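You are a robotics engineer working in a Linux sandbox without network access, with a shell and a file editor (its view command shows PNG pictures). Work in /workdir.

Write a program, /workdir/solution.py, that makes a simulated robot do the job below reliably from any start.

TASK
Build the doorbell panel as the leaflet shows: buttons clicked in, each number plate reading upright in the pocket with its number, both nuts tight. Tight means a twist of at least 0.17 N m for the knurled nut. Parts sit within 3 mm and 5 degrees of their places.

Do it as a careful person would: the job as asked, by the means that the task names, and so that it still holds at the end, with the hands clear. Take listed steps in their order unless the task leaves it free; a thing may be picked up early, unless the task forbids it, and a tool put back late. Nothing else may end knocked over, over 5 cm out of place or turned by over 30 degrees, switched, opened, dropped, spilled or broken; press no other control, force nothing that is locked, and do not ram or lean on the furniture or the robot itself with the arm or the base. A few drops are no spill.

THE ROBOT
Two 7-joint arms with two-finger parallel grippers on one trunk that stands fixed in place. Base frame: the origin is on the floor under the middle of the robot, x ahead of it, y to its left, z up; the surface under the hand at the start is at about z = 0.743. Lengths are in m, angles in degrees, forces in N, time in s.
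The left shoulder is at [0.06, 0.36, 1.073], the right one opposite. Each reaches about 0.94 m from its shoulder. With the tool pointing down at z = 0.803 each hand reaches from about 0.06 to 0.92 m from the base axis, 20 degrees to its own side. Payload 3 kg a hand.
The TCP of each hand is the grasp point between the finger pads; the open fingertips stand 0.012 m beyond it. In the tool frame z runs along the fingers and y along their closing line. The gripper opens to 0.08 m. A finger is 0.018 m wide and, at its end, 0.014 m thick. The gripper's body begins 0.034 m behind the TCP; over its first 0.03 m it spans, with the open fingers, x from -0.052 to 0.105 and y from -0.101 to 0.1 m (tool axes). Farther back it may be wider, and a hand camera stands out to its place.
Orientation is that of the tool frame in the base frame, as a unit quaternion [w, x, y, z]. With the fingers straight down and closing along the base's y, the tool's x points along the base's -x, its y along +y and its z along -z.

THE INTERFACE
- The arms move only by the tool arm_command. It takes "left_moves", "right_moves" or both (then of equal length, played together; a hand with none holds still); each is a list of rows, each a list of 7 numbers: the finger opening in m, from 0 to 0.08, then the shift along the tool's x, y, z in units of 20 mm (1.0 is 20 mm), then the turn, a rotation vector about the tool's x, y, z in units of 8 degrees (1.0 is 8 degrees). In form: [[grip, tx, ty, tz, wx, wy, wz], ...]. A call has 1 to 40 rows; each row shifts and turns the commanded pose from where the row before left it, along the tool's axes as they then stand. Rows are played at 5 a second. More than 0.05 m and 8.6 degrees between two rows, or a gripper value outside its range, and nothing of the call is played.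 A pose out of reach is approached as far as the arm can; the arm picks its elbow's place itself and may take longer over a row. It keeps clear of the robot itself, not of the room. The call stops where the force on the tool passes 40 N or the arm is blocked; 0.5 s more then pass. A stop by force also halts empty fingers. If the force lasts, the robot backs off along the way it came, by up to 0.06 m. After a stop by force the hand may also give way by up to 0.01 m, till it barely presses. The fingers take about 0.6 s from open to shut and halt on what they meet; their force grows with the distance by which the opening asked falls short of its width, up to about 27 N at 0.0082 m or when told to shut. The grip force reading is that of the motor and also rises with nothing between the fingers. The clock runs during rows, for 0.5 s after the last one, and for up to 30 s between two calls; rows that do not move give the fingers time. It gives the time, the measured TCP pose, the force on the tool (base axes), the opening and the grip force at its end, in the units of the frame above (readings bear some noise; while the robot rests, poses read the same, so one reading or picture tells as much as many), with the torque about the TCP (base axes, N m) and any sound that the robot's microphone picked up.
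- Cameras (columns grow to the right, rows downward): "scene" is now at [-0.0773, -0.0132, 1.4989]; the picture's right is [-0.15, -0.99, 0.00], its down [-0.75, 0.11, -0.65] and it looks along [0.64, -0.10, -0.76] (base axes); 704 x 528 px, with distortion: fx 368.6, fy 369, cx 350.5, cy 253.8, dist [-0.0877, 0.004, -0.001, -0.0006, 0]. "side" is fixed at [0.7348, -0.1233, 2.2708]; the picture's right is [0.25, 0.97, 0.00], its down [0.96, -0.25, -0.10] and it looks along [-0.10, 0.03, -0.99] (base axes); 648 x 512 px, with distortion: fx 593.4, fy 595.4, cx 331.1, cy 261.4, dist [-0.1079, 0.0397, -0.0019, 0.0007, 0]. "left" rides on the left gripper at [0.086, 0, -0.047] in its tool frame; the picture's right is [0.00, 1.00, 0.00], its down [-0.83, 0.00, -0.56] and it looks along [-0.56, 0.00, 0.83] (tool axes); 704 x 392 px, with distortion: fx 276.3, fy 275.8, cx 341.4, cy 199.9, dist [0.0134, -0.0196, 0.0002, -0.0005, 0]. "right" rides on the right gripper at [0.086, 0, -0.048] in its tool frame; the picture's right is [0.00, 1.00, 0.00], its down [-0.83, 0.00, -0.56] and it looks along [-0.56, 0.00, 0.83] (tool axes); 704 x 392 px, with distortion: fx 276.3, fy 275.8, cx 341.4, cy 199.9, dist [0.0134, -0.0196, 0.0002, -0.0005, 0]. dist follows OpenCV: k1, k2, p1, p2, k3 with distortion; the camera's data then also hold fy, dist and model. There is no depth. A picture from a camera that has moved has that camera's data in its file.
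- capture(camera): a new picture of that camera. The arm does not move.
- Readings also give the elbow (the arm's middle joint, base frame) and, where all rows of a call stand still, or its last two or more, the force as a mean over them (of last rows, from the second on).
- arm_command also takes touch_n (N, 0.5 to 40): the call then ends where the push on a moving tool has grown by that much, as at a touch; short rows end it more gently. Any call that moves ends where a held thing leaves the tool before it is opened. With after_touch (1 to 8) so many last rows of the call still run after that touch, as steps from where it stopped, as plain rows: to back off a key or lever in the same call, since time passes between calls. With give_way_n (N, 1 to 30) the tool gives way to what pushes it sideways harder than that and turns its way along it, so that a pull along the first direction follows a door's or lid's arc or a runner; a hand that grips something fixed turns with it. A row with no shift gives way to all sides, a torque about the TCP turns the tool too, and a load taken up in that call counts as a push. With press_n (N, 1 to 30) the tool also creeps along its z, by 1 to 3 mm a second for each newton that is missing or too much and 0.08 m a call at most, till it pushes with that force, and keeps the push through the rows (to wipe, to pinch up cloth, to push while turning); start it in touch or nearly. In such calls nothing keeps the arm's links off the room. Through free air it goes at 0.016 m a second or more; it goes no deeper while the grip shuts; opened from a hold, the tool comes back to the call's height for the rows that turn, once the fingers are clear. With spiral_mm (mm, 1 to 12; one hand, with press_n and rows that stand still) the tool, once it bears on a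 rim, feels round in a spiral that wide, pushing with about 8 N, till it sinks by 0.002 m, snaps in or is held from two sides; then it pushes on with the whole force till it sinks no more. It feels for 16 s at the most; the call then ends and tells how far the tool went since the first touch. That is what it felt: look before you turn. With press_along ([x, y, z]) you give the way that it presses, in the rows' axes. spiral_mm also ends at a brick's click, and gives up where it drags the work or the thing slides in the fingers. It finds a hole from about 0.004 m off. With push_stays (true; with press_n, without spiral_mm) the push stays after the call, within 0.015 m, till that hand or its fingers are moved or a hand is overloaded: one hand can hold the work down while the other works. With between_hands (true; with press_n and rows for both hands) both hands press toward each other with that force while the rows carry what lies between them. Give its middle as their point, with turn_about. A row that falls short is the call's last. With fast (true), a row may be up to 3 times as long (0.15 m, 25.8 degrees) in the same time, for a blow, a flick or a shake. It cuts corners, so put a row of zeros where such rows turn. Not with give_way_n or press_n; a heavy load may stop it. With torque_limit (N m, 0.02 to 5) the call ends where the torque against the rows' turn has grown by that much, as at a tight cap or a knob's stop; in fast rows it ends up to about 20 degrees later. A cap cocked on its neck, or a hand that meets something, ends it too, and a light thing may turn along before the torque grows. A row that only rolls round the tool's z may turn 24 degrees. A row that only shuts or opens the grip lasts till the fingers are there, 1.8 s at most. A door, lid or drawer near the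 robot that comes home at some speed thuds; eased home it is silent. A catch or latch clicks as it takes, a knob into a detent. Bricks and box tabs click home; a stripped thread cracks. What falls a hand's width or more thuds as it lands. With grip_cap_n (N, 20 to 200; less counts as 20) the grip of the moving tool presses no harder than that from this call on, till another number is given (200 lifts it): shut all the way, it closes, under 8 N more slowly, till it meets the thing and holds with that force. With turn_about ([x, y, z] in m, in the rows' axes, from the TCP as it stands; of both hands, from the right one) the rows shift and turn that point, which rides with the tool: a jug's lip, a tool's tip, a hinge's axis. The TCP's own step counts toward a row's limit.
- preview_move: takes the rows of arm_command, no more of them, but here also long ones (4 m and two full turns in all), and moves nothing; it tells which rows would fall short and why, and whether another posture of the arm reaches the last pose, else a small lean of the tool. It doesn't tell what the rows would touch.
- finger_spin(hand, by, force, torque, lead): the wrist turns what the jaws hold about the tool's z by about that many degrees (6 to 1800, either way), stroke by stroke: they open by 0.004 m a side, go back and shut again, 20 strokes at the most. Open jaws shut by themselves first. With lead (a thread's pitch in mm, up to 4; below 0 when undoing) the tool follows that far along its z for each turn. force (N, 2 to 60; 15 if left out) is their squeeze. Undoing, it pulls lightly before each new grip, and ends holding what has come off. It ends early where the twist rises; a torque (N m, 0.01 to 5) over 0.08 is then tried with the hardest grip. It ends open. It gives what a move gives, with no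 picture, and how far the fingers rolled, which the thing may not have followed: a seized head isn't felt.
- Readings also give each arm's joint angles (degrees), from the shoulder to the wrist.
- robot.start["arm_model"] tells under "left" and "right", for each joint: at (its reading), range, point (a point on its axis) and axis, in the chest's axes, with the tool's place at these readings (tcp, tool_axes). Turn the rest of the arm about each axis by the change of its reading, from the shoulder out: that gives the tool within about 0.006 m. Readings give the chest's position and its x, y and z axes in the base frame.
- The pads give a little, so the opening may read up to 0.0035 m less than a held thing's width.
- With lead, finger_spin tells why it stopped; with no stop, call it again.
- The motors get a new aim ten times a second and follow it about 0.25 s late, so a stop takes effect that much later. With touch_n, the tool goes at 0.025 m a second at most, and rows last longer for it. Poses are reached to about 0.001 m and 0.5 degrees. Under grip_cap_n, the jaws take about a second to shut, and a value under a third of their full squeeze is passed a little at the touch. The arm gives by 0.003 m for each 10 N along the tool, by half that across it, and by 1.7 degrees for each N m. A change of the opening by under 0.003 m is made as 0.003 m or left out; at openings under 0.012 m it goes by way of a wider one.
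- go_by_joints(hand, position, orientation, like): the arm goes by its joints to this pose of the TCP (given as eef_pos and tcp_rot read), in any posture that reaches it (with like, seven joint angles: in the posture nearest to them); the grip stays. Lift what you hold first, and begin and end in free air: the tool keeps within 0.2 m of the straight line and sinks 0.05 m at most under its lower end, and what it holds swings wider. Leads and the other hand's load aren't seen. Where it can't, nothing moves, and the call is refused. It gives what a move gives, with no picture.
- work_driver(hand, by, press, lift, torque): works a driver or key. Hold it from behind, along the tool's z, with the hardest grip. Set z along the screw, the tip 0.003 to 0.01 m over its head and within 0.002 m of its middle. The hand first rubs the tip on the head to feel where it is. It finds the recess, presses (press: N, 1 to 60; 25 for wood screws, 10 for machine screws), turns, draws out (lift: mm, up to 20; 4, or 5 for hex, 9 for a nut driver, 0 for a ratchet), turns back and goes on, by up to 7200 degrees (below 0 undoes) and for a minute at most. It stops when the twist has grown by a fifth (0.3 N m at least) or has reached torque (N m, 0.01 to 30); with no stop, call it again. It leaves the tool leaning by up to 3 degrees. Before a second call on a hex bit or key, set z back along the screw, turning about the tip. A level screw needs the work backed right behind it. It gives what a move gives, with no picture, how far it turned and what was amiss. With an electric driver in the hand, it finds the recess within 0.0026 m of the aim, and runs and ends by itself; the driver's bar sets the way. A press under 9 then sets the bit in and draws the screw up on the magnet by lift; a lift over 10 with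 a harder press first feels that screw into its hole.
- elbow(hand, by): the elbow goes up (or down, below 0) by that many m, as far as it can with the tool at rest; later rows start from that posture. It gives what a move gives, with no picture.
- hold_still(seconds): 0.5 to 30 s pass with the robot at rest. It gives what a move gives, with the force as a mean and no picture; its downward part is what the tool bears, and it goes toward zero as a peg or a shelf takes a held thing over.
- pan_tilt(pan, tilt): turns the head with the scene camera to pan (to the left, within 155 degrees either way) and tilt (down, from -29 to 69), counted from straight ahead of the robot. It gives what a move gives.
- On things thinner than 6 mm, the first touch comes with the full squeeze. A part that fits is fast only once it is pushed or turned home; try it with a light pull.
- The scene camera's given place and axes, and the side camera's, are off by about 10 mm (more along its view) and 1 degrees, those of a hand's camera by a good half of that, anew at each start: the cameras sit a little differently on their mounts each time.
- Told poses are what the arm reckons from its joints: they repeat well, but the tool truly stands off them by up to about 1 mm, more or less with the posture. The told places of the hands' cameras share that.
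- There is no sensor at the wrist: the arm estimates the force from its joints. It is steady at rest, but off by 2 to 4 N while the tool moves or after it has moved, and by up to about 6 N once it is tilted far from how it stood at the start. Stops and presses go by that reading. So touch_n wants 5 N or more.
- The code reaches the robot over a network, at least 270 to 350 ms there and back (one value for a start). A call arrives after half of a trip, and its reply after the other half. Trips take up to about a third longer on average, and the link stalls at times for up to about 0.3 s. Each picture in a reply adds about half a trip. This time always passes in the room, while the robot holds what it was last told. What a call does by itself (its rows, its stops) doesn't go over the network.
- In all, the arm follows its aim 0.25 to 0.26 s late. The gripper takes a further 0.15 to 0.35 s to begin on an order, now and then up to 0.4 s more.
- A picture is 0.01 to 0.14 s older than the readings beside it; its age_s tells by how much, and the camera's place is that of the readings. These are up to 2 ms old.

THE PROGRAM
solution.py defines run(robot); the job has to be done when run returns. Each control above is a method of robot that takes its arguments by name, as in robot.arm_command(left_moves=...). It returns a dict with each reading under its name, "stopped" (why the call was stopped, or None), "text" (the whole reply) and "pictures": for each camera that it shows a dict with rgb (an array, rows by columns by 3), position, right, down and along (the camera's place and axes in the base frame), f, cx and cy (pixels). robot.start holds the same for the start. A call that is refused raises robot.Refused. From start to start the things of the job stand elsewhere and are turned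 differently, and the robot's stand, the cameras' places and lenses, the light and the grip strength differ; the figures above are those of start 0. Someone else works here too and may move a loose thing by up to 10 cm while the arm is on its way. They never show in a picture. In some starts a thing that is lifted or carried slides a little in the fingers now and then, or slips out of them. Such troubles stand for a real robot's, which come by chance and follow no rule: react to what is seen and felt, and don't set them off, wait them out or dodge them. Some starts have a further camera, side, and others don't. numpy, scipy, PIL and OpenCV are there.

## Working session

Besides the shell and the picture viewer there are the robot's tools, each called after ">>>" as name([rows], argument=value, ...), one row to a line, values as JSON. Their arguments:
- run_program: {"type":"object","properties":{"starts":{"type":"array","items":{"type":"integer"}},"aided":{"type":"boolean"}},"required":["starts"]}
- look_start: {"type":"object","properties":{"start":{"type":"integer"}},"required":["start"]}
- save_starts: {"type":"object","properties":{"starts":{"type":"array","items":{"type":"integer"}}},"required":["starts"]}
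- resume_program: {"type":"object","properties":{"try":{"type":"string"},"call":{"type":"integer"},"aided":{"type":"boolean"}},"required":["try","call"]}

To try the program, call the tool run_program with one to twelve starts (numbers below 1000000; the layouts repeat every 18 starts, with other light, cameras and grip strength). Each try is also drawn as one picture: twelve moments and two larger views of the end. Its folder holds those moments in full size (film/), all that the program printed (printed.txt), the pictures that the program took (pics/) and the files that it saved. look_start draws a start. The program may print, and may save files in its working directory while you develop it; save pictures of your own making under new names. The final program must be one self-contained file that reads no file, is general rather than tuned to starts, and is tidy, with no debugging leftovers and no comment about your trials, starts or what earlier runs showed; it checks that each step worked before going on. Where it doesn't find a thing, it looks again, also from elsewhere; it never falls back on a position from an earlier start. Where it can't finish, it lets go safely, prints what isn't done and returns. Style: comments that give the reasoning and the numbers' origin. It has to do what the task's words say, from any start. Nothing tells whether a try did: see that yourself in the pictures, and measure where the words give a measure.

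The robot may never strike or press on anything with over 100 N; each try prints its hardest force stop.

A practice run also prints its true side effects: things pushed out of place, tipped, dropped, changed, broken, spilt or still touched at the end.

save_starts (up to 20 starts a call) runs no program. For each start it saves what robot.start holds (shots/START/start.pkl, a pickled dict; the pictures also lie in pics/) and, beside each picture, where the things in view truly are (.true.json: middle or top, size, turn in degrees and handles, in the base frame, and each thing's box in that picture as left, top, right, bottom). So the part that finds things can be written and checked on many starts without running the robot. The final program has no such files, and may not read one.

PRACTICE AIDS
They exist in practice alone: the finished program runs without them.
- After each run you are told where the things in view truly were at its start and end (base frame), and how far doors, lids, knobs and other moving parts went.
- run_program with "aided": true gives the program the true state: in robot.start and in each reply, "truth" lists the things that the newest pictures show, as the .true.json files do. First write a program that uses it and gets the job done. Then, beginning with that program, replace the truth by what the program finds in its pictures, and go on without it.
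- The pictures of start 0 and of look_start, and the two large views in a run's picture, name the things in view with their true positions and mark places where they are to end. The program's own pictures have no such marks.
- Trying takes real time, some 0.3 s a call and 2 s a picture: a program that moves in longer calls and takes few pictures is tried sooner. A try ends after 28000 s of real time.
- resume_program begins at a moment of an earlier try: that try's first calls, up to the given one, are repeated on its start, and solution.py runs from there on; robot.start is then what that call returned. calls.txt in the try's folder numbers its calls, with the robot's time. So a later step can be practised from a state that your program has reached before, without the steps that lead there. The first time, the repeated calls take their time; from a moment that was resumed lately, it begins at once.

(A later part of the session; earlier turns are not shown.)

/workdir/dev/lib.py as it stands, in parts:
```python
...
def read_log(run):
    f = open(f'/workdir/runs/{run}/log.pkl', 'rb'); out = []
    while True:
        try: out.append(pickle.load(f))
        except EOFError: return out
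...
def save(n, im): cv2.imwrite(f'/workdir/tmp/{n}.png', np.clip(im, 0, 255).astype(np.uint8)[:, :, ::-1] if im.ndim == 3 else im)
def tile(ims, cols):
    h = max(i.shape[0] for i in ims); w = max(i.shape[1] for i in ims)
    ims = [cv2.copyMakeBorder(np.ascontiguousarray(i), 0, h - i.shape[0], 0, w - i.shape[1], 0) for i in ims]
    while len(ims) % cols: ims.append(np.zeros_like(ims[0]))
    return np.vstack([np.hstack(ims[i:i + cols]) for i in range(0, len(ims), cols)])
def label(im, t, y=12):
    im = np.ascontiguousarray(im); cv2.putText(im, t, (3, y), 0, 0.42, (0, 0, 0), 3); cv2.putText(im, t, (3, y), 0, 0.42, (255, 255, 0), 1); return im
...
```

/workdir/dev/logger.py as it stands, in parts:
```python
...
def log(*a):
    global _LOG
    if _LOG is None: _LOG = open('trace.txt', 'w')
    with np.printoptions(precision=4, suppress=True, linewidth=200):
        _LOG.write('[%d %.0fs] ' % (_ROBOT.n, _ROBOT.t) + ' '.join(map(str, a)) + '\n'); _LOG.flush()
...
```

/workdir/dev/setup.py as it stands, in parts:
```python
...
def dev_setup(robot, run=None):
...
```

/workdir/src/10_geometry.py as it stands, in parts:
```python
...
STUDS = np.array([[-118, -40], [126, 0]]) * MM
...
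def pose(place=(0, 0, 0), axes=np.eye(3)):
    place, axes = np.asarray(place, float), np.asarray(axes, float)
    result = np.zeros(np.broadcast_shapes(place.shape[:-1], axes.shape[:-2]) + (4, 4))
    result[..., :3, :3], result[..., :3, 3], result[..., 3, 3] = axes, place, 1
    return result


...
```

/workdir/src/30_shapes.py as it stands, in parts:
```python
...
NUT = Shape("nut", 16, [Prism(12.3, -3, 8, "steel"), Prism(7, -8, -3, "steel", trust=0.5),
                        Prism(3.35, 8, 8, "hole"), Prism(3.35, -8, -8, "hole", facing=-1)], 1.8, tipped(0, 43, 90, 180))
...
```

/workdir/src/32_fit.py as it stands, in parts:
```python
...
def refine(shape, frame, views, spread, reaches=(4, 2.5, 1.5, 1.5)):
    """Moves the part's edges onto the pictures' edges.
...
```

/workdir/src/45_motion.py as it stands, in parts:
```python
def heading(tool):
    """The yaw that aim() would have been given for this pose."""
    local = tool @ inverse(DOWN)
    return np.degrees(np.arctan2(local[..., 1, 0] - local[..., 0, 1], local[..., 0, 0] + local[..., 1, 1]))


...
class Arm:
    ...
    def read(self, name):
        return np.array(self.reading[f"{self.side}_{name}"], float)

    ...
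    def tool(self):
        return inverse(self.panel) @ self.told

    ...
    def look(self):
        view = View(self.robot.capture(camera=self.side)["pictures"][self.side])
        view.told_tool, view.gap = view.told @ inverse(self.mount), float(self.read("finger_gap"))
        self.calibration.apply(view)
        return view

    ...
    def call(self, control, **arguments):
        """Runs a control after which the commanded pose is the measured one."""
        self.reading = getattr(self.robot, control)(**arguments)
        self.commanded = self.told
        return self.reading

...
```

```bash
cd /workdir && cat src/45_motion.py dev/m_phys.py dev/setup.py dev/m_gather.py
```

```text
def heading(tool):
    """The yaw that aim() would have been given for this pose."""
    local = tool @ inverse(DOWN)
    return np.degrees(np.arctan2(local[..., 1, 0] - local[..., 0, 1], local[..., 0, 0] + local[..., 1, 1]))


def blend(start, goal, share, spin=0.0):
    """Poses on the straight way from start to goal, which turns by spin about the vertical."""
    share = np.asarray(share, float)
    lean = rotation_vector(inverse(start) @ turn(Z, -spin) @ goal)
    poses = turn(Z, spin * share) @ start @ turn(lean, np.degrees(share))
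    poses[..., :3, 3] = start[:3, 3] + share[..., None] * (goal[:3, 3] - start[:3, 3])
    return poses


def steps(start, goal, speed, spin=0.0):
    """The way from start to goal as one pose for each row."""
    lean = apart(turn(Z, spin) @ start, goal)[1]
    rows = max(apart(start, goal)[0] / (speed * ROW_TIME), (abs(spin) + lean) / ROW_TURN)
    rows = int(np.ceil(rows - 1e-3))
    return blend(start, goal, np.arange(1, rows + 1) / rows, spin) if rows else np.zeros((0, 4, 4))


ROW_TIME, ROW_TURN, MOST_ROWS = 0.2, 8.4, 40
FREE_SPEED, CARRY_SPEED, CLOSE_SPEED = 0.22, 0.14, 0.05  # m/s
CRUISE = 45 * MM  # the lowest point of a travelling hand: above all that stands on the panel
TUCK = 40  # degrees of the third joint that take the elbow away from the walls
CAMERA = np.array([0.086, 0, -0.047])  # in the tool frame
SIGHT = unit(np.array([-0.42, 0, 0.907]))  # toward the middle of the picture's part without fingers


class Arm:
    """One arm with its hand camera. Its methods take and give poses in the panel's frame."""

    def __init__(self, robot, side, room, panel):
        self.robot, self.side, self.room = robot, side, room
        self.kinematics = Kinematics(robot.start, side)
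        self.calibration = Calibration(panel)
        self.reading = robot.start
        self.commanded = self.told  # base frame
        self.mount = inverse(self.told) @ View(robot.start["pictures"][side]).told
        self.grip = OPEN
        self.load = np.zeros((0, 3))  # points on what it holds, in the tool frame
        self.other = None

    # ---- Readings ----

    def read(self, name):
        return np.array(self.reading[f"{self.side}_{name}"], float)

    @property
    def told(self):
        return pose(self.read("eef_pos"), Rotation.from_quat(np.roll(self.read("tcp_rot"), -1)).as_matrix())

    @property
    def panel(self):
        return self.calibration.panel

    @property
    def tool(self):
        return inverse(self.panel) @ self.told

    @property
    def aimed(self):
        return inverse(self.panel) @ self.commanded

    @property
    def shoulder(self):
        return placed(inverse(self.panel), self.kinematics.points)[0]

    def look(self):
        view = View(self.robot.capture(camera=self.side)["pictures"][self.side])
        view.told_tool, view.gap = view.told @ inverse(self.mount), float(self.read("finger_gap"))
        self.calibration.apply(view)
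        return view

    # ---- Planning ----

    def spheres(self, joints):
        centres, radii = self.kinematics.spheres(joints)
        return placed(inverse(self.panel), centres), radii

    def room_around(self, joints, reached):
        """How far each posture keeps from the room and the other arm; -1 out of reach."""
        result = np.full(len(joints), -1.0)
        if reached.any():
            centres, radii = self.spheres(joints[reached])
            others, sizes = self.other.spheres(self.other.read("joint angles"))
            # The large spheres, grown by 0.06 m, cover the other gripper too.
            large = sizes > 0.02
            between = length(centres[:, :, None] - others[large]) - sizes[large] - 0.06
            result[reached] = (np.minimum(self.room.clearance(centres), between.min(2)) - radii).min(1)
        return result

    def leeway(self, goals):
        """The room around the arm at each pose, with the elbow tucked in where that helps."""
        result = self.room_around(*self.kinematics.solve(self.panel @ goals))
        tight = (result > -0.08) & (result < 0.03)
        if tight.any():
            tucked = self.room_around(*self.kinematics.solve(self.panel @ goals[tight], TUCK))
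            result[tight] = np.maximum(result[tight], tucked)
        return result

    def first_fit(self, goals, costs, margin):
        """The cheapest of the poses that the arm reaches with that much leeway, or None."""
        for chunk in np.array_split(np.argsort(costs), len(goals) // 120 + 1):
            good = chunk[self.leeway(goals[chunk]) > margin] if len(chunk) else []
            if len(good):
                return goals[good[0]]
        return None

    def lowest(self, tools):
        """Height of the lowest point of the hand and its load."""
        tips = placed(tools, np.r_[finger_points(self.read("finger_gap")), self.load])[..., 2]
        body = placed(tools, HAND_SPHERES[:, :3])[..., 2] - HAND_SPHERES[:, 3]
        return np.minimum(tips.min(-1), body.min(-1))

    def viewpoint(self, target, distance, yaw=0.0, pitch=25.0, roll=0.0, floor=CRUISE):
        """The reachable pose that comes nearest to this way of looking at the target."""
        farther, turned, pitched, rolled = grid([1, 1.25, 1.6], np.arange(-80, 81, 20),
                                                np.arange(-60, 31, 10), np.arange(-45, 46, 15))
        goals = (aim(target, yaw + turned, pitch + pitched, roll + rolled)
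                 @ pose(-CAMERA - distance * farther[:, None] * SIGHT))
        costs = ((farther - 1) / 0.4) ** 2 + (turned / 40) ** 2 + (pitched / 25) ** 2 + (rolled / 25) ** 2
        high = (self.lowest(goals) > floor) & (goals[:, 2, 2] < -0.6)
        return self.first_fit(goals[high], costs[high], self.room.margin)

    def routes(self, goal):
        """Ways to the goal, the shortest first: up, across by way of open space, and down.

        Each is a first leg, a posture to take after it (or None), and a second leg.
        """
        speed = CARRY_SPEED if len(self.load) else FREE_SPEED
        start = self.aimed
        up, over = (shift(z=max(0.0, CRUISE - self.lowest(end))) @ end for end in (start, goal))
        # The wrist's range is under a full turn, so it decides which way round to go.
        change = self.kinematics.solve(self.panel @ goal[None])[0][0] - self.read("joint angles")
        by_joints = (change[0] + change[2]) * self.kinematics.axes[0, 2] + change[6] * self.kinematics.axes[6, 2]
        spin = by_joints + wrapped(heading(goal) - heading(start) - by_joints)
        hub = np.array([np.clip(self.shoulder[0], -0.2, 0.2), max(self.shoulder[1] + 0.4, -0.3), 0.12])
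        hub[1] = max(hub[1], -0.12) if len(self.load) else hub[1]  # a load stays over the bench
        for pull, sideways in ((0, 0), (0.25, 1), (0.5, 0), (0.55, 1), (0.85, 0.2), (1, 1)):
            near, far = (blend(end, aim(hub + (1 - sideways) * (end[:3, 3] - hub) * X, heading(end)), pull)
                         for end in (up, over))
            first = np.concatenate([steps(start, up, CARRY_SPEED), steps(up, near, speed),
                                    steps(near, far, speed, spin)])
            second = np.concatenate([steps(far, over, speed), steps(over, goal, CARRY_SPEED), goal[None]])
            yield first, None, second
            for tuck in (TUCK / 4, TUCK):
                posture, reached = self.kinematics.solve(self.panel @ far[None], tuck)
                if reached[0]:
                    yield first, posture[0], second

    def route(self, goal, onward):
        """The first way that is clear, together with the poses that are to follow it."""
        joints = self.read("joint angles")
        here = self.room_around(joints[None], np.array([True]))[0]
        there = self.leeway(np.array([goal, *onward])).min()
        best = -np.inf, None
        for first, posture, second in self.routes(goal):
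            early = self.kinematics.follow(joints, self.panel @ np.array([self.aimed, *first]))
            late = self.kinematics.follow(early[0][-1] if posture is None else posture,
                                          self.panel @ np.array([*second, *onward]))
            # Near its ends a way can't be roomier than they are.
            spare = min(self.room_around(*early).min() - min(self.room.margin, here - MM, there - MM),
                        self.room_around(*late).min() - min(self.room.margin, max(there - MM, 3 * MM)))
            drifted = posture is None and not -TUCK - 15 < late[0][-1, 2] < 30
            if spare >= 0 and not drifted:
                return first, posture, second
            if spare > best[0]:
                best = spare, (first, posture, second)
        if best[0] < -max(min(self.room.margin, here, there) - 4 * MM, MM):
            raise Trouble(f"the {self.side} arm finds no clear way")
        return best[1]

    # ---- Moving ----

    def call(self, control, **arguments):
        """Runs a control after which the commanded pose is the measured one."""
        self.reading = getattr(self.robot, control)(**arguments)
        self.commanded = self.told
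        return self.reading

    def play(self, poses, **options):
        """Moves through the poses, one to a row. Returns why it was stopped, or None."""
        for first in range(0, len(poses), MOST_ROWS):
            chunk = self.panel @ poses[first:first + MOST_ROWS]
            moves = inverse(np.concatenate([self.commanded[None], chunk[:-1]])) @ chunk
            rows = np.c_[np.full(len(moves), self.grip), moves[:, :3, 3] / (20 * MM),
                         np.degrees(rotation_vector(moves)) / 8]
            reply = self.call("arm_command", **{f"{self.side}_moves": rows.tolist()}, **options)
            if reply["stopped"]:
                return reply["stopped"]
            distance, angle = apart(self.told, chunk[-1])
            if distance > 4 * MM or angle > 2:
                return "it fell short"
            self.commanded = chunk[-1]
        return None

    def glide(self, goal, speed=CLOSE_SPEED, **options):
        """Goes straight to the goal. Returns why it was stopped, or None."""
        return self.play(np.concatenate([steps(self.aimed, goal, speed), goal[None]]), **options)

        self.grip = float(np.clip(opening, 0, OPEN))
        self.play(self.aimed[None])

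    def take_posture(self, joints):
        """Swings the elbow while the tool stays where it is."""
        goal = self.commanded
        quaternion = np.roll(Rotation.from_matrix(goal[:3, :3]).as_quat(), 1)
        try:
            self.call("go_by_joints", hand=self.side, position=goal[:3, 3].tolist(),
                      orientation=quaternion.tolist(), like=joints.tolist())
        except self.robot.Refused as refusal:
            return str(refusal)
        return self.reading["stopped"]

    def travel(self, goal, *onward):
        """Goes to the goal through free air, in a posture that also suits the onward poses."""
        for _ in range(3):
            first, posture, second = self.route(goal, onward)
            if posture is None:
                stop = self.play(np.concatenate([first, second]))
            else:
                stop = self.play(first) or self.take_posture(posture) or self.play(second)
            if not stop:
                return
        raise Trouble(f"the {self.side} arm didn't get there: {stop}")

    def park(self):
        """Draws the arm back to its own side, as far as the walls allow."""
        outward = 1 if self.side == "left" else -1
        swing, radius = grid(np.arange(-20, 61, 5), [0.33, 0.40])
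        goals = (inverse(self.panel) @ pose(self.kinematics.points[0]) @ turn(Z, outward * swing - 90)
                 @ aim(np.c_[0 * radius, radius, 0 * radius - 0.05]))
        goal = self.first_fit(goals, 100 * radius - swing, 0.06)
        if goal is not None and apart(self.tool, goal)[0] > 0.05:
            self.travel(goal)


FLAT = np.array([.004, .004, 3e-4, .01, .01, 8])
def rel(a, b): 
    d = difference(a, b); return np.r_[d[:3] * 1000, np.degrees(d[3:])].round(2)
def take(arm, shape, frame, yaw, offset, width):
    vs = []; arm.grip = OPEN
    big = shape is FACE_PLATE
    for d, pitch in ((0.16 if big else 0.11, 25), (0.16 if big else 0.12, 0)):
        arm.travel(arm.viewpoint(frame[:3, 3], d, yaw, pitch, floor=0.005)); vs.append(arm.look())
    f = refine(shape, frame, vs, FLAT * ([1] * 5 + [0.001 if shape.round else 1]), (8, 5, 3, 2, 1.5)); log('FIT', shape.name, rel(frame, f))
    if not shape.round: yaw += rel(frame, f)[5]
    g = aim(placed(f, np.array([offset]))[0], yaw)
    arm.grip = width + 0.014
    arm.glide(shift(z=0.025) @ g, 0.1); arm.glide(g); log('err', rel(g, arm.tool))
    before = arm.tool
    arm.set_grip(0); log('moved by closing', rel(before, arm.tool)); arm.look()
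    held = inverse(before) @ f; held[1, 3] = (inverse(g) @ f)[1, 3]
    arm.load = placed(held, shape.hull)
    arm.glide(shift(z=0.03) @ arm.aimed); inhand(arm, shape, held)
    return held
def inhand(arm, shape, held):
    v = arm.look(); v.camera = inverse(v.tool) @ v.camera; v.tool = np.eye(4)
    f = refine(shape, held, [v], np.array([.002, .002, .002, 3, 3, 0.01 if shape.round else 3]), (6, 4, 2, 1.5)); log('INHAND', rel(held, f)); return f
def over(arm, shape, held, seat, lift):
    g = seat @ inverse(held)
    arm.travel(shift(z=0.05) @ g); arm.glide(shift(z=lift) @ g); log('err', rel(shift(z=lift) @ g, arm.tool)); inhand(arm, shape, held)
    return g
def leave(arm, width):
    arm.look(); arm.set_grip(width + 0.004); arm.load = np.zeros((0, 3)); arm.glide(shift(z=0.04) @ arm.aimed); arm.look()
def run(robot):
    s, left, right, truth = dev_setup(robot, '011_start4')
    at = lambda t, h: pose([*t[1][:2], MAT_Z + h / 2]) @ turn(Z, t[2])
    left.room.leaflet = shift(y=0.22) @ turn(X, -20)
    for k, sock, off in ((12, 5, 0), (13, 6, 0)):
        held = take(left, BUTTON, pose(at(truth[k], .019)[:3, 3]), 90, (0, 0, .0110), .016)
        g = over(left, BUTTON, held, pose([*SOCKETS[sock] + [off * MM, 0], FLOOR + .0095]), .009)
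        left.glide(shift(z=-.014) @ left.aimed, 0.01, touch_n=6); log('SEAT', rel(g, left.tool))
        left.set_grip(.02); left.load = np.zeros((0, 3)); top = aim([*SOCKETS[sock], .013 + TIP], 90)
        left.glide(shift(z=.006) @ top); left.set_grip(0); left.look()
        left.glide(shift(z=-.01) @ top, 0.01, touch_n=5); log('TOP', rel(top, left.tool))
        if k == 12:
            for z in range(0, -10, -1):
                left.glide(shift(z=z * MM) @ top); log('PUSH', z, rel(top, left.tool)[:3], left.read('force'))
        else:
            left.glide(shift(z=-.015) @ top, 0.01, touch_n=30); log('PRESSED', rel(top, left.tool))
        left.glide(shift(z=.005) @ top); left.glide(shift(z=-.01) @ top, 0.01, touch_n=5); log('TOP', rel(top, left.tool)); left.glide(shift(z=.005) @ top); left.look()
        left.grip = OPEN
    t = truth[9]
    held = take(left, FACE_PLATE, at(t, .024), t[2], (BAR_X, 0, .0140), .012)
    left.call('hold_still', seconds=1); log(left.read('force'), left.read('moment'))
    held = inhand(left, FACE_PLATE, held)
    g = over(left, FACE_PLATE, held, pose([0, 0, .012]), .024)
    left.glide(shift(z=-.03) @ left.aimed, 0.01, touch_n=12); log('SEAT', rel(g, left.tool)); leave(left, .014)
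    left.park()
    held = take(right, NUT, pose([*NUT_AT, MAT_Z + .008]), 0, (0, 0, .0125), .025)
    g = over(right, NUT, held, pose([*STUDS[1], STUD_TOP + .008]) @ turn(Z, 90), .003)
    right.glide(shift(z=-.02) @ right.aimed, 0.005, touch_n=6); log('SEAT', rel(g, right.tool)); right.look()
    right.call('finger_spin', hand='right', by=360, lead=1.0, torque=0.25); log('SPIN', rel(g, right.tool), [(k, v) for k, v in right.reading.items() if k not in robot.start]); right.look()
NUT_AT = [0.3592, -0.0204]
import pickle
def dev_setup(robot, run=None):
    runs = ['010_start0'] + [f'011_start{s}' for s in (1, 2, 3, 4, 6, 7, 8, 9, 10, 11, 14, 16)] + ['009_start13']
    for r in runs:
        st = pickle.load(open(f'/workdir/runs/{r}/log.pkl', 'rb'))[2]
        if r == run or (run is None and np.allclose(st['left_eef_pos'], robot.start['left_eef_pos'], atol=2e-3)): break
    d = pickle.load(open(f'/workdir/runs/{r}/prep.pkl', 'rb'))
    room = Room(); room.margin = 0.012; now = robot.start; robot.start = st; arms = []
    for s in ('left', 'right'):
        P, v = d['cal'].get(s, d['cal']['right']); a = Arm(robot, s, room, P); a.calibration.values = np.r_[np.zeros(6), v[6:]]
        a.reading = now; a.commanded = a.told; arms.append(a)
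    arms[0].other, arms[1].other = arms[1], arms[0]
    return int(r.split('start')[1]), arms[0], arms[1], d['truth']
CALIBRATION_LOOKS = [(0.24, 0, 20, 0), (0.17, 0, 15, 0), (0.17, -45, 5, 20), (0.14, -90, 10, 0), (0.20, -90, 35, 0), (0.17, 0, 40, -20),
                     (0.17, 45, 5, -20), (0.14, 90, 10, 0), (0.20, 90, 35, 0), (0.13, 0, 10, 0)]
def seed_panel(robot):
    frame = shift(0.45, 0, PANEL_HEIGHT_GUESS) @ turn(Z, -90)
    found = [match_panel(View(p), frame, 0.95, np.arange(-90, 91, 6), 0.005) for p in robot.start['pictures'].values()]
    return max(found, key=lambda f: f[0])[1]
def run(robot, dry=False):
    room = Room(); panel = seed_panel(robot)
    left, right = arms = [Arm(robot, s, room, panel) for s in ('left', 'right')]
    left.other, right.other = right, left
    todo = [(x, y, MAT_Z) for x, ys in ((0.25, 1), (0.45, -1), (-0.25, 1), (-0.45, -1)) for y in (-0.13, 0.02, 0.17)[::ys]]
    for arm in (right, left):
        if arm is left and length(left.shoulder) > 0.95: return
        arm.other.park()
        arm.calibration = Calibration(right.panel)
        for d, yaw, pitch, roll in CALIBRATION_LOOKS:
            goal = arm.viewpoint((0.025, 0, 0), d, yaw, pitch, roll, floor=0.035)
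            if goal is None:
                log('no view', arm.side, d, yaw); continue
            arm.travel(goal)
            if not dry:
                log('calib', arm.side, arm.calibration.add(arm.look()), arm.calibration.values * 1000)
            room.margin = 0.015
        if not dry:
            arm.travel(shift(z=0.06) @ arm.tool); goal = arm.told; q, ok = arm.kinematics.solve(goal[None])
            try:
                arm.call('go_by_joints', hand=arm.side, position=goal[:3, 3].tolist(), orientation=np.roll(Rotation.from_matrix(goal[:3, :3]).as_quat(), 1).tolist(), like=q[0].tolist())
            except robot.Refused: pass
            log('ik', q[0].round(), apart(arm.told, goal))
        for target in todo:
            mine = length(np.array(target) - arm.shoulder) < length(np.array(target) - arm.other.shoulder)
            far = length(left.shoulder) > 0.95
            if (arm is right if far else mine):
                goal = arm.viewpoint(target, 0.25, 0, 20)
                if goal is None:
                    log('no view', arm.side, target); continue
                arm.travel(goal)
                if not dry: arm.look(); log('survey', arm.side, target)
        if arm is right:
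            goal = arm.viewpoint((0, 0.17, 0), 0.3, 0, -10)
            arm.travel(goal)
            if not dry: arm.look(); log('leaflet')
```

```bash
cd /workdir && cat dev/lib.py dev/logger.py dev/build.py dev/prep.py; ls runs/016_start4 runs/016_start4/pics; tail -5 runs/016_start4/calls.txt | cut -c1-200
```

```text
"""Loads the sources for offline work."""
import glob, pickle, json, os, sys, time
for _f in sorted(glob.glob('/workdir/src/*.py')): exec(compile(open(_f).read(), _f, 'exec'))
np.set_printoptions(precision=3, suppress=True, linewidth=200)
VERBOSE = [False]
def log(*a):
    if VERBOSE[0]: print(*a)
def read_log(run):
    f = open(f'/workdir/runs/{run}/log.pkl', 'rb'); out = []
    while True:
        try: out.append(pickle.load(f))
        except EOFError: return out
def decoded(o):
    if isinstance(o, dict) and o.get('pictures'):
        o = dict(o); o['pictures'] = {n: dict(p, rgb=cv2.imdecode(np.frombuffer(p['rgb'], np.uint8), 1)) if isinstance(p['rgb'], bytes) else p for n, p in o['pictures'].items()}
    return o
def save(n, im): cv2.imwrite(f'/workdir/tmp/{n}.png', np.clip(im, 0, 255).astype(np.uint8)[:, :, ::-1] if im.ndim == 3 else im)
def tile(ims, cols):
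    h = max(i.shape[0] for i in ims); w = max(i.shape[1] for i in ims)
    ims = [cv2.copyMakeBorder(np.ascontiguousarray(i), 0, h - i.shape[0], 0, w - i.shape[1], 0) for i in ims]
    while len(ims) % cols: ims.append(np.zeros_like(ims[0]))
    return np.vstack([np.hstack(ims[i:i + cols]) for i in range(0, len(ims), cols)])
def label(im, t, y=12):
    im = np.ascontiguousarray(im); cv2.putText(im, t, (3, y), 0, 0.42, (0, 0, 0), 3); cv2.putText(im, t, (3, y), 0, 0.42, (255, 255, 0), 1); return im
class Refused(Exception): pass
class DryRobot:
    """Follows rows exactly; for checking plans without the simulator."""
    Refused = Refused
    def __init__(s, start):
        s.start = pickle.load(open(f'/workdir/shots/{start}/start.pkl', 'rb')); s.state = {k: v for k, v in s.start.items() if k != 'pictures'}
        s.kin = {n: Kinematics(s.start, n) for n in ('left', 'right')}; s.t = 0
    def arm_command(s, **k):
        n = 'left' if 'left_moves' in k else 'right'; st = s.state = dict(s.state)
        T = pose(st[n + '_eef_pos'], Rotation.from_quat(np.roll(st[n + '_tcp_rot'], -1)).as_matrix())
        path = []
        for r in np.array(k[n + '_moves']):
            assert length(r[1:4]) <= 2.5 and length(r[4:]) * 8 <= 8.6, r
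            T = T @ pose(r[1:4] * .02, Rotation.from_rotvec(np.radians(r[4:] * 8)).as_matrix()); s.t += .2; path.append(T)
        s.t += .8
        st[n + '_eef_pos'] = T[:3, 3]; st[n + '_tcp_rot'] = np.roll(Rotation.from_matrix(T[:3, :3]).as_quat(), 1); st[n + '_joint angles'] = s.kin[n].follow(np.array(st[n + '_joint angles']), np.array(path))[0][-1]
        return st
GATHER = ['010_start0'] + [f'011_start{s}' for s in (1, 2, 3, 4, 6, 7, 8, 9, 10, 11, 14, 16)] + ['009_start13']
def load_views(run):
    L = read_log(run); st = last = L[0][2]; views = []
    for i, (n, k, o) in enumerate(L):
        if n == 'capture' and k['camera'] in ('left', 'right'):
            s = k['camera']; v = View(decoded(o)['pictures'][s]); v.side = s; v.index = i
            v.joints = np.array(last[s + '_joint angles']); v.gap = last[s + '_finger_gap']
            t0 = pose(st[s + '_eef_pos'], Rotation.from_quat(np.roll(st[s + '_tcp_rot'], -1)).as_matrix())
            v.told_tool = v.told @ inverse(inverse(t0) @ View(st['pictures'][s]).told)
            v.read_tool = pose(last[s + '_eef_pos'], Rotation.from_quat(np.roll(last[s + '_tcp_rot'], -1)).as_matrix())
            views.append(v)
        if isinstance(o, dict) and 'left_eef_pos' in o: last = o
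    return st, views
def gathered(run):
    st, views = load_views(run); d = pickle.load(open(f'/workdir/runs/{run}/prep.pkl', 'rb'))
    for v, (c, t, k) in zip(views, d['cams']): v.camera, v.tool, v.calib = c, t, k
    return views, d['truth']
def later_views(run, base):
    st, views = load_views(run); d = pickle.load(open(f'/workdir/runs/{base}/prep.pkl', 'rb'))
    for v in views:
        c = Calibration(d['cal'][v.side][0]); c.values = d['cal'][v.side][1]; c.apply(v)
    return views, d['truth']
def crop(v, p, half, size=300, draw=None):
    """A virtual camera turned toward p, showing +-half metres."""
    p = np.array(p, float); z = unit(p - v.eye); x = unit(np.cross(z, v.camera[:3, 1])); y = np.cross(z, x)
    g = np.linspace(-half, half, size); P = p + g[None, :, None] * x + g[:, None, None] * y
    im = np.ascontiguousarray(sample(v.rgb, v.project(P), cv2.INTER_CUBIC))
    for pts, col in (draw or []):
        r = pts - v.eye; r = r * (length(p - v.eye) / (r @ z))[:, None]
        for a, b in zip((r @ x / half + 1) * (size - 1) / 2, (r @ y / half + 1) * (size - 1) / 2): cv2.circle(im, (int(a * 8), int(b * 8)), 5, col, -1, cv2.LINE_AA, 3)
    return im


# ---------------- development harness ----------------
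import pickle as _pickle, time as _time, traceback as _tb, sys as _sys
class Logged:
    def __init__(s, robot):
        s._r = robot; s.start = robot.start; s.Refused = robot.Refused; s.n = 0; s.t = 0
        s._f = open('log.pkl', 'wb'); _pickle.dump(('start', {}, robot.start), s._f); s._f.flush()
    def __getattr__(s, name):
        def f(**k):
            try:
                o = getattr(s._r, name)(**k)
            except s._r.Refused as e:
                _pickle.dump((name, k, 'REFUSED ' + str(e)), s._f); s._f.flush(); log('REFUSED', name, e); raise
            s.n += 1; s.t = o.get('time_s', s.t)
            c = dict(o)
            if c.get('pictures'):
                c['pictures'] = {n: dict(p, rgb=cv2.imencode('.png', np.asarray(p['rgb'], np.uint8))[1].tobytes()) for n, p in o['pictures'].items()}
            _pickle.dump((name, k, c), s._f); s._f.flush()
            if name not in ('capture', 'preview_move'):
                side = k.get('hand') or ('left' if 'left_moves' in k else 'right')
                opts = {a: (len(b) if a.endswith('moves') else b) for a, b in k.items() if a not in ('position', 'orientation', 'like')}
                if side + '_eef_pos' in o:
                    log('   ', name, opts, o[side + '_eef_pos'], 'F', o[side + '_force'], 'gap', o[side + '_finger_gap'], o[side + '_grasp_force'], 'q', np.round(o[side + '_joint angles']).astype(int).tolist(), '|', {a: str(b)[:150] for a, b in o.items() if a not in s.start and 'mean force' not in a and 'joints allow' not in a and a != 'stops so far'} or '')
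            return o
        return f
_LOG = None; _ROBOT = None
def log(*a):
    global _LOG
    if _LOG is None: _LOG = open('trace.txt', 'w')
    with np.printoptions(precision=4, suppress=True, linewidth=200):
        _LOG.write('[%d %.0fs] ' % (_ROBOT.n, _ROBOT.t) + ' '.join(map(str, a)) + '\n'); _LOG.flush()
_inner_run = run
def run(robot):
    global _ROBOT
    _ROBOT = Logged(robot); t0 = _time.time(); c0 = _time.process_time()
    try:
        _inner_run(_ROBOT)
    except Exception:
        log(_tb.format_exc()); print(_tb.format_exc()[-600:])
    print('real %.0f cpu %.0f sim %.0f calls %d' % (_time.time() - t0, _time.process_time() - c0, _ROBOT.t, _ROBOT.n))
"""build.py [main.py] [--final]: concatenates src into solution.py. Lines ending in '#dev' are dropped from the final file."""
import sys, glob
final = '--final' in sys.argv
mains = [a for a in sys.argv[1:] if not a.startswith('--')]
text = ''.join(open(f).read().rstrip('\n') + '\n\n\n' for f in sorted(glob.glob('/workdir/src/*.py')) + mains)
if final:
    text = ''.join(l for l in text.splitlines(True) if not l.rstrip().endswith('#dev')).rstrip('\n') + '\n'
else:
    text += open('/workdir/dev/logger.py').read()
compile(text, 'solution.py', 'exec')
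open('/workdir/solution.py', 'w').write(text)
print(len(text.splitlines()), 'lines')
"""Calibrates the gathered runs and stores their views with the truth in the panel frame."""
exec(open('/workdir/dev/lib.py').read()); exec(open('/workdir/dev/m_gather.py').read())
class R: pass
for run in GATHER:
    st,views=load_views(run); R.start=st; panel=seed_panel(R); cal={}
    for side in('right','left'):
        vs=[v for v in views if v.side==side]
        if not vs: continue
        c=cal[side]=Calibration(panel)
        for v in vs[:10]: c.apply(v); c.add(v); v.calib=True
        for v in vs: c.apply(v); v.calib=v in vs[:10]
        panel=c.panel
    truth=[]
    for t in st['truth']:
        P=cal['right'].panel; p=placed(inverse(P),np.array([t['centre']]))[0]
        if p[0]<0 and 'left' in cal: P=cal['left'].panel; p=placed(inverse(P),np.array([t['centre']]))[0]
        truth.append((t['name'],p,wrapped(t['yaw']-np.degrees(np.arctan2(P[1,0],P[0,0]))),t['tilt']))
    pickle.dump(dict(cal={s:(c.panel,c.values) for s,c in cal.items()},truth=truth,cams=[(v.camera,v.tool,v.calib) for v in views]),open(f'/workdir/runs/{run}/prep.pkl','wb'))
runs/016_start4:
calls.txt
film
film.png
log.pkl
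pics
printed.txt
solution.py
trace.txt

runs/016_start4/pics:
138_left.json
138_left.png
140_left.json
140_left.png
145_left.json
145_left.png
147_left.json
147_left.png
151_left.json
151_left.png
156_left.json
156_left.png
173_left.json
173_left.png
175_left.json
175_left.png
178_left.json
178_left.png
182_left.json
182_left.png
184_left.json
184_left.png
188_left.json
188_left.png
193_left.json
193_left.png
200_left.json
200_left.png
202_left.json
202_left.png
204_left.json
204_left.png
209_left.json
209_left.png
211_left.json
211_left.png
213_left.json
213_left.png
216_left.json
216_left.png
219_left.json
219_left.png
222_left.json
222_left.png
228_right.json
228_right.png
230_right.json
230_right.png
234_right.json
234_right.png
236_right.json
236_right.png
240_right.json
240_right.png
242_right.json
242_right.png
245_right.json
245_right.png
203 321.3 s capture
204 325.6 s arm_command
205 325.9 s capture
206 345.6 s finger_spin
207 346.1 s capture
```

```bash
cd /workdir && cat > /tmp/a.py <<'E'
exec(open('/workdir/dev/lib.py').read())
ims=[label(cv2.imread(f'/workdir/runs/016_start4/pics/{n}.png')[:,:,::-1],n) for n in ('216_left','219_left','222_left','240_right','242_right','245_right')]
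save('a',tile(ims,2))
E
python3 /tmp/a.py; cat runs/016_start4/printed.txt | cut -c1-600 | tail -20
```

```text
real 453 cpu 1 sim 346 calls 97
```

View /workdir/tmp/a.png

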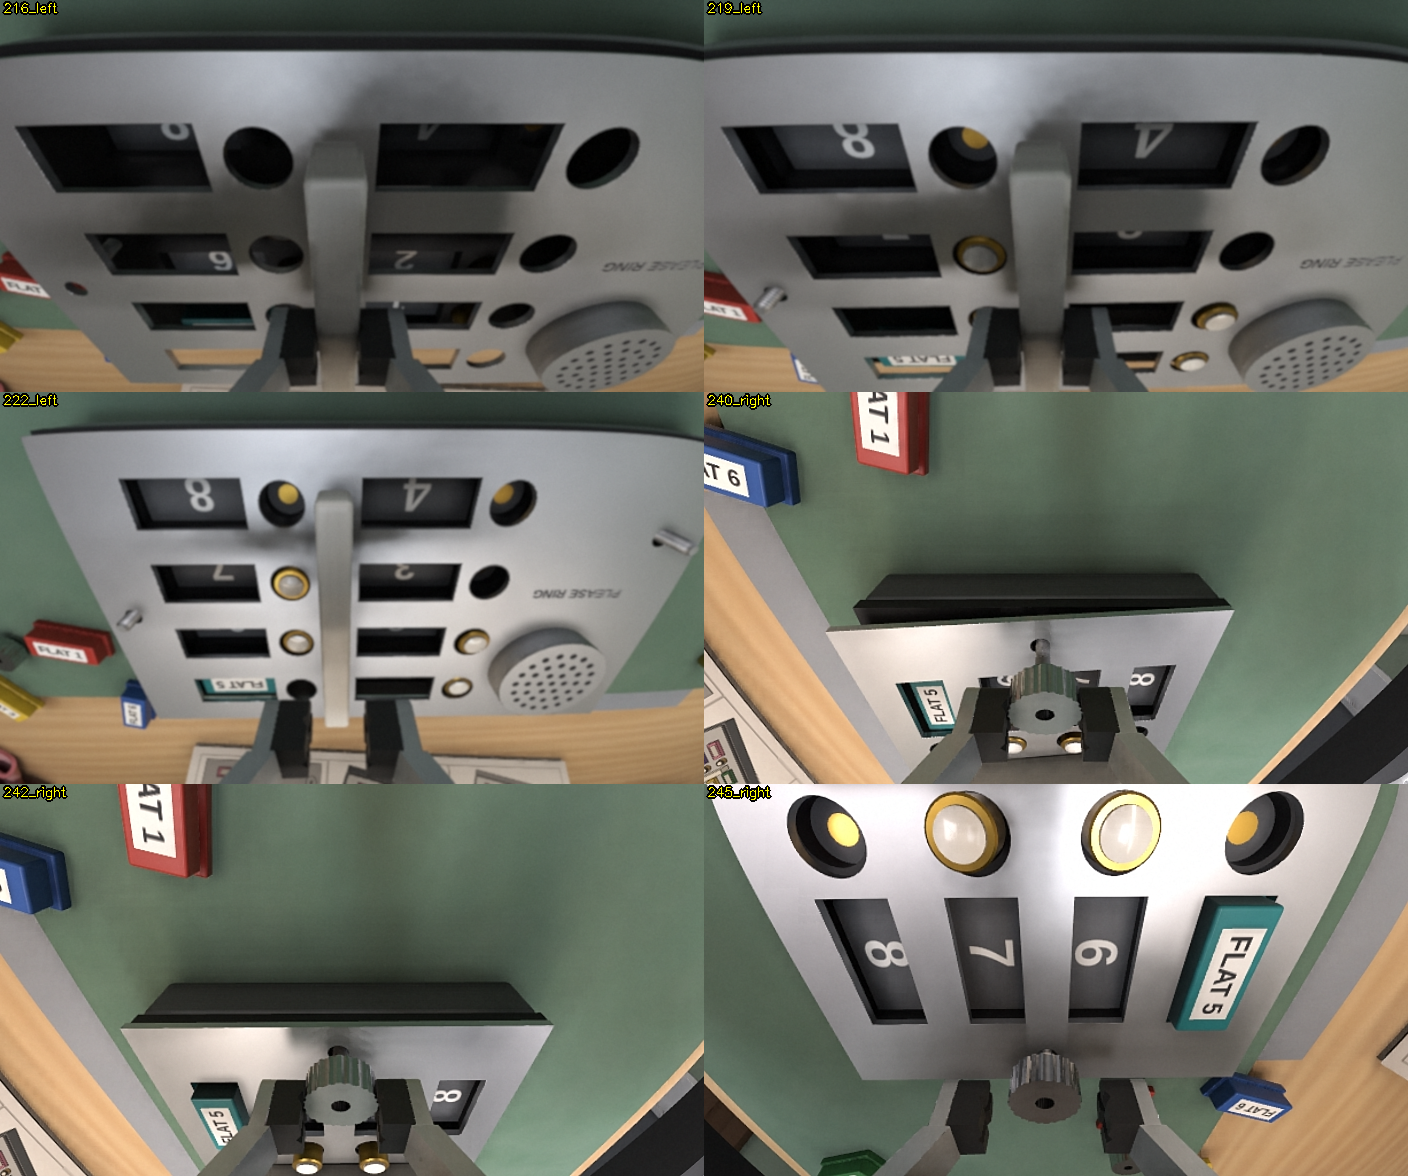

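```bash
cd /workdir && cat > dev/m_nut.py <<'E'
def run(robot):
    s, left, right, truth = dev_setup(robot, '011_start4')
    def height():
        v = right.look()
        f = refine(NUT, pose([*STUDS[1], right.tool[2, 3] - .0125]), [v], np.array([1e-4, 1e-4, .004, .01, .01, .01]), (8, 5, 3, 2, 1.5))
        log('NUT z', f[2, 3] * 1000, 'tool', right.tool[:3, 3] * 1000, heading(right.tool))
    height()
    for by in (720, 720, 1800):
        r = right.call('finger_spin', hand='right', by=by, lead=1.0, torque=0.25); log('TEXT', r['text'].replace('\n', ' | ')[-700:]); height()
        if r['stopped']: break
E
python3 dev/build.py dev/setup.py dev/m_nut.py
```

```text
1083 lines
```

>>> resume_program(try="016_start4", call=206)

```text
start 4: the program ran to its end; ended at 518 s after 7 calls; force stops 2, the hardest at 51 N; side effects: none; picture: runs/017_start4/film.png
truly, at the start (base frame, m): round speaker middle [0.442, -0.099, 0.765], turned -174.0 degrees; number plate middle [0.65, -0.095, 0.765], turned 79.0 degrees; number plate middle [0.695, -0.269, 0.765], turned -170.0 degrees; number plate middle [0.721, -0.188, 0.765], turned 29.0 degrees; number plate middle [0.443, -0.182, 0.765], turned 23.0 degrees; number plate middle [0.506, -0.295, 0.765], turned -104.0 degrees; number plate middle [0.721, -0.073, 0.765], turned 162.0 degrees; number plate middle [0.449, -0.292, 0.765], turned 178.0 degrees; number plate middle [0.67, -0.361, 0.756], turned -46.0 degrees; face plate middle [0.466, 0.416, 0.769], turned -87.0 degrees; bell button middle [0.631, 0.436, 0.766], turned -112.0 degrees; bell button middle [0.688, 0.511, 0.766], turned -28.0 degrees; bell button middle [0.689, 0.396, 0.766], turned -48.0 degrees; bell button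 middle [0.572, 0.38, 0.766], turned 48.0 degrees; bell button middle [0.643, 0.471, 0.766], turned -120.0 degrees; bell button middle [0.571, 0.562, 0.766], turned 129.0 degrees
truly, at the end (base frame, m): round speaker middle [0.619, 0.204, 0.789], turned -174.0 degrees; number plate middle [0.65, -0.095, 0.765], turned 79.0 degrees; number plate middle [0.695, -0.269, 0.765], turned -170.0 degrees; number plate middle [0.721, -0.188, 0.765], turned 29.0 degrees; number plate middle [0.443, -0.182, 0.765], turned 23.0 degrees; number plate middle [0.645, 0.032, 0.789], turned -87.0 degrees; number plate middle [0.721, -0.073, 0.765], turned 162.0 degrees; number plate middle [0.449, -0.292, 0.765], turned 178.0 degrees; number plate middle [0.67, -0.361, 0.756], turned -46.0 degrees; face plate middle [0.587, 0.113, 0.799], turned -87.0 degrees; bell button middle [0.639, 0.163, 0.791], turned -116.0 degrees; bell button middle [0.603, 0.161, 0.791], turned -30.0 degrees; bell button middle [0.607, 0.068, 0.79], turned -50.0 degrees; bell button middle [0.571, 0.066, 0.79], turned 48.0 degrees; bell button middle [0.643, 0.471, 0.766], turned -120.0 degrees; bell button middle [0.571, 0.562, 0.766], turned 129.0 degrees
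real 546 cpu 0 sim 517 calls 7
```

```bash
cd /workdir && cut -c1-900 runs/017_start4/trace.txt; ls runs/017_start4/pics; cat > /tmp/a.py <<'E'
exec(open('/workdir/dev/lib.py').read())
ims=[label(cv2.imread(n)[:,:,::-1],n[-14:]) for n in sorted(glob.glob('/workdir/runs/017_start4/pics/*.png'))]
save('a',tile(ims,2))
E
python3 /tmp/a.py
```

```text
[1 0s] NUT z 16.462496917983692 tool [127.0294   0.2461  31.1234] -90.01148733156461
[2 397s]     finger_spin {'hand': 'right', 'by': 720, 'lead': 1.0, 'torque': 0.25} [0.5933, -0.0114, 0.816] F [-1.4, 0.3, -0.7] gap 0.0381 0.1 q [48, 37, -16, 107, 16, 37, 111] | {'fingers rolled': '720.0', 'strokes': '5'}
[2 397s] TEXT | left_finger_gap: 0.0179 | left_grasp_force: 0.1 | left_joint angles: [-1.8, -40.6, -28.0, 159.3, -20.8, 59.9, 17.1] | left_elbow: [-0.0911, 0.3941, 1.3601] | right_eef_pos: [0.5933, -0.0114, 0.816] | right_tcp_rot: [-0.001, 0.695, 0.719, 0.006] | right_force: [-1.4, 0.3, -0.7] | right_mean force: [-1.44, 0.48, -0.69] | right_moment: [-0.24, 0.03, 0.02] | right_finger_gap: 0.0381 | right_grasp_force: 0.1 | right_joint angles: [48.1, 37.1, -15.5, 107.2, 15.9, 37.2, 111.0] | right_elbow: [0.246, -0.186, 1.2769] | chest position: [0.0002, -0.0002, 1.073] | chest axes: [[1.0, 0.0, 0.0], [0.0, 1.0, 0.0], [0.0, 0.0, 1.0]] | stops so far: 4, the hardest at 57 N | fingers rolled: 720.0 | strokes: 5
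[3 397s] NUT z 14.901855235392125 tool [126.4362   0.3744  29.5228] -90.82141780111654
[4 448s]     finger_spin {'hand': 'right', 'by': 720, 'lead': 1.0, 'torque': 0.25} [0.5926, -0.0114, 0.8142] F [-1.7, 0.0, -1.1] gap 0.0378 0.1 q [49, 37, -16, 107, 16, 37, 112] | {'fingers rolled': '720.0', 'strokes': '5'}
[4 448s] TEXT ft_finger_gap: 0.0179 | left_grasp_force: 0.0 | left_joint angles: [-1.9, -40.6, -27.9, 159.3, -20.8, 59.9, 17.0] | left_elbow: [-0.0911, 0.3941, 1.3601] | right_eef_pos: [0.5926, -0.0114, 0.8142] | right_tcp_rot: [0.001, 0.698, 0.716, 0.004] | right_force: [-1.7, 0.0, -1.1] | right_mean force: [-1.94, -0.01, -1.09] | right_moment: [-0.19, 0.01, -0.06] | right_finger_gap: 0.0378 | right_grasp_force: 0.1 | right_joint angles: [48.7, 37.4, -16.1, 107.1, 16.0, 37.2, 111.5] | right_elbow: [0.2449, -0.1841, 1.2761] | chest position: [0.0002, -0.0002, 1.073] | chest axes: [[1.0, 0.0, 0.0], [0.0, 1.0, 0.0], [0.0, 0.0, 1.0]] | stops so far: 4, the hardest at 57 N | fingers rolled: 720.0 | strokes: 5
[5 448s] NUT z 12.934539871334746 tool [126.4039  -0.3254  27.723 ] -91.30750352394212
[6 517s]     finger_spin {'hand': 'right', 'by': 1800, 'lead': 1.0, 'torque': 0.25} [0.5927, -0.0116, 0.813] F [-1.4, 0.1, -0.8] gap 0.0372 0.0 q [22, 37, 12, 107, -12, 36, -17] | {'fingers rolled': '634.0', 'strokes': '7'}
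[6 517s] TEXT  left_finger_gap: 0.0179 | left_grasp_force: 0.1 | left_joint angles: [-1.9, -40.6, -27.9, 159.3, -20.8, 59.9, 17.0] | left_elbow: [-0.0911, 0.3941, 1.3601] | right_eef_pos: [0.5927, -0.0116, 0.813] | right_tcp_rot: [0.005, -0.482, 0.876, 0.003] | right_force: [-1.4, 0.1, -0.8] | right_mean force: [-1.42, 0.14, -0.73] | right_moment: [-0.05, -0.07, -0.11] | right_finger_gap: 0.0372 | right_grasp_force: 0.0 | right_joint angles: [21.5, 36.9, 12.1, 107.4, -11.8, 36.3, -17.0] | right_elbow: [0.29, -0.251, 1.2769] | chest position: [0.0002, -0.0002, 1.073] | chest axes: [[1.0, 0.0, 0.0], [0.0, 1.0, 0.0], [0.0, 0.0, 1.0]] | stops so far: 4, the hardest at 57 N | fingers rolled: 634.0 | strokes: 7
[7 517s] NUT z 10.805995533643607 tool [126.6095  -0.2355  26.5232] 54.875438545825155
247_right.json
247_right.png
250_right.json
250_right.png
253_right.json
253_right.png
256_right.json
256_right.png
```

```bash
cd /workdir && cat > /tmp/a.py <<'E'
exec(open('/workdir/dev/lib.py').read())
for n,k,o in read_log('017_start4'):
    if n=='finger_spin': print(k, o['stopped'], '||', o['text'][:400].replace('\n',' | '))
E
python3 /tmp/a.py
```

```text
{'hand': 'right', 'by': 720, 'lead': 1.0, 'torque': 0.25} None || time_s: 397.1 | left_eef_pos: [0.347, 0.5247, 1.0243] | left_tcp_rot: [-0.004, -0.259, 0.966, 0.001] | left_force: [0.5, -0.2, -1.3] | left_mean force: [0.51, -0.28, -1.32] | left_moment: [0.15, -0.07, 0.32] | left_finger_gap: 0.0179 | left_grasp_force: 0.1 | left_joint angles: [-1.8, -40.6, -28.0, 159.3, -20.8, 59.9, 17.1] | left_elbow: [-0.0911, 0.3941, 1.3601] | right_eef_pos: [0.5933, -0.0114, 0.816] | right_tcp_ro
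{'hand': 'right', 'by': 720, 'lead': 1.0, 'torque': 0.25} None || time_s: 448.3 | left_eef_pos: [0.3471, 0.5247, 1.0243] | left_tcp_rot: [-0.004, -0.259, 0.966, 0.001] | left_force: [0.9, 0.9, -2.3] | left_mean force: [0.82, 0.91, -2.4] | left_moment: [0.06, -0.11, 0.29] | left_finger_gap: 0.0179 | left_grasp_force: 0.0 | left_joint angles: [-1.9, -40.6, -27.9, 159.3, -20.8, 59.9, 17.0] | left_elbow: [-0.0911, 0.3941, 1.3601] | right_eef_pos: [0.5926, -0.0114, 0.8142] | right_tcp_rot
{'hand': 'right', 'by': 1800, 'lead': 1.0, 'torque': 0.25} None || time_s: 517.4 | left_eef_pos: [0.347, 0.5247, 1.0243] | left_tcp_rot: [-0.004, -0.259, 0.966, 0.001] | left_force: [-0.9, -0.6, -1.0] | left_mean force: [-1.01, -0.68, -1.04] | left_moment: [0.21, -0.31, 0.13] | left_finger_gap: 0.0179 | left_grasp_force: 0.1 | left_joint angles: [-1.9, -40.6, -27.9, 159.3, -20.8, 59.9, 17.0] | left_elbow: [-0.0911, 0.3941, 1.3601] | right_eef_pos: [0.5927, -0.0116, 0.813] | right_tcp_
```

View /workdir/tmp/a.png

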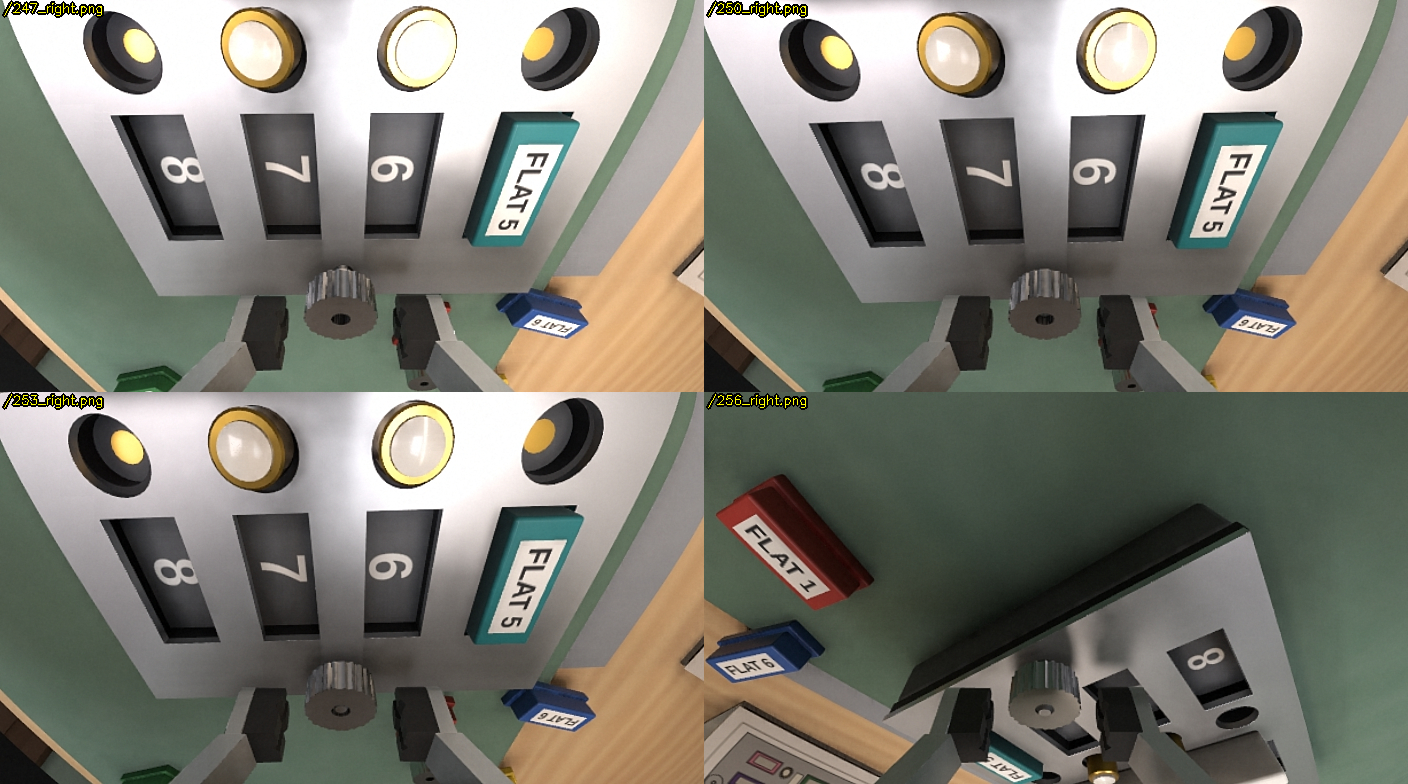

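```bash
cd /workdir && cat > /tmp/a.py <<'E'
exec(open('/workdir/dev/lib.py').read())
L=[o for n,k,o in read_log('017_start4') if n=='finger_spin']
print(L[-1]['text']); print(L[-1].keys())
E
python3 /tmp/a.py
```

```text
time_s: 517.4
left_eef_pos: [0.347, 0.5247, 1.0243]
left_tcp_rot: [-0.004, -0.259, 0.966, 0.001]
left_force: [-0.9, -0.6, -1.0]
left_mean force: [-1.01, -0.68, -1.04]
left_moment: [0.21, -0.31, 0.13]
left_finger_gap: 0.0179
left_grasp_force: 0.1
left_joint angles: [-1.9, -40.6, -27.9, 159.3, -20.8, 59.9, 17.0]
left_elbow: [-0.0911, 0.3941, 1.3601]
right_eef_pos: [0.5927, -0.0116, 0.813]
right_tcp_rot: [0.005, -0.482, 0.876, 0.003]
right_force: [-1.4, 0.1, -0.8]
right_mean force: [-1.42, 0.14, -0.73]
right_moment: [-0.05, -0.07, -0.11]
right_finger_gap: 0.0372
right_grasp_force: 0.0
right_joint angles: [21.5, 36.9, 12.1, 107.4, -11.8, 36.3, -17.0]
right_elbow: [0.29, -0.251, 1.2769]
chest position: [0.0002, -0.0002, 1.073]
chest axes: [[1.0, 0.0, 0.0], [0.0, 1.0, 0.0], [0.0, 0.0, 1.0]]
stops so far: 4, the hardest at 57 N
fingers rolled: 634.0
strokes: 7
dict_keys(['stopped', 'text', 'time_s', 'left_eef_pos', 'left_tcp_rot', 'left_force', 'left_mean force', 'left_moment', 'left_finger_gap', 'left_grasp_force', 'left_joint angles', 'left_elbow', 'right_eef_pos', 'right_tcp_rot', 'right_force', 'right_mean force', 'right_moment', 'right_finger_gap', 'right_grasp_force', 'right_joint angles', 'right_elbow', 'chest position', 'chest axes', 'stops so far', 'fingers rolled', 'strokes', 'pictures'])
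```

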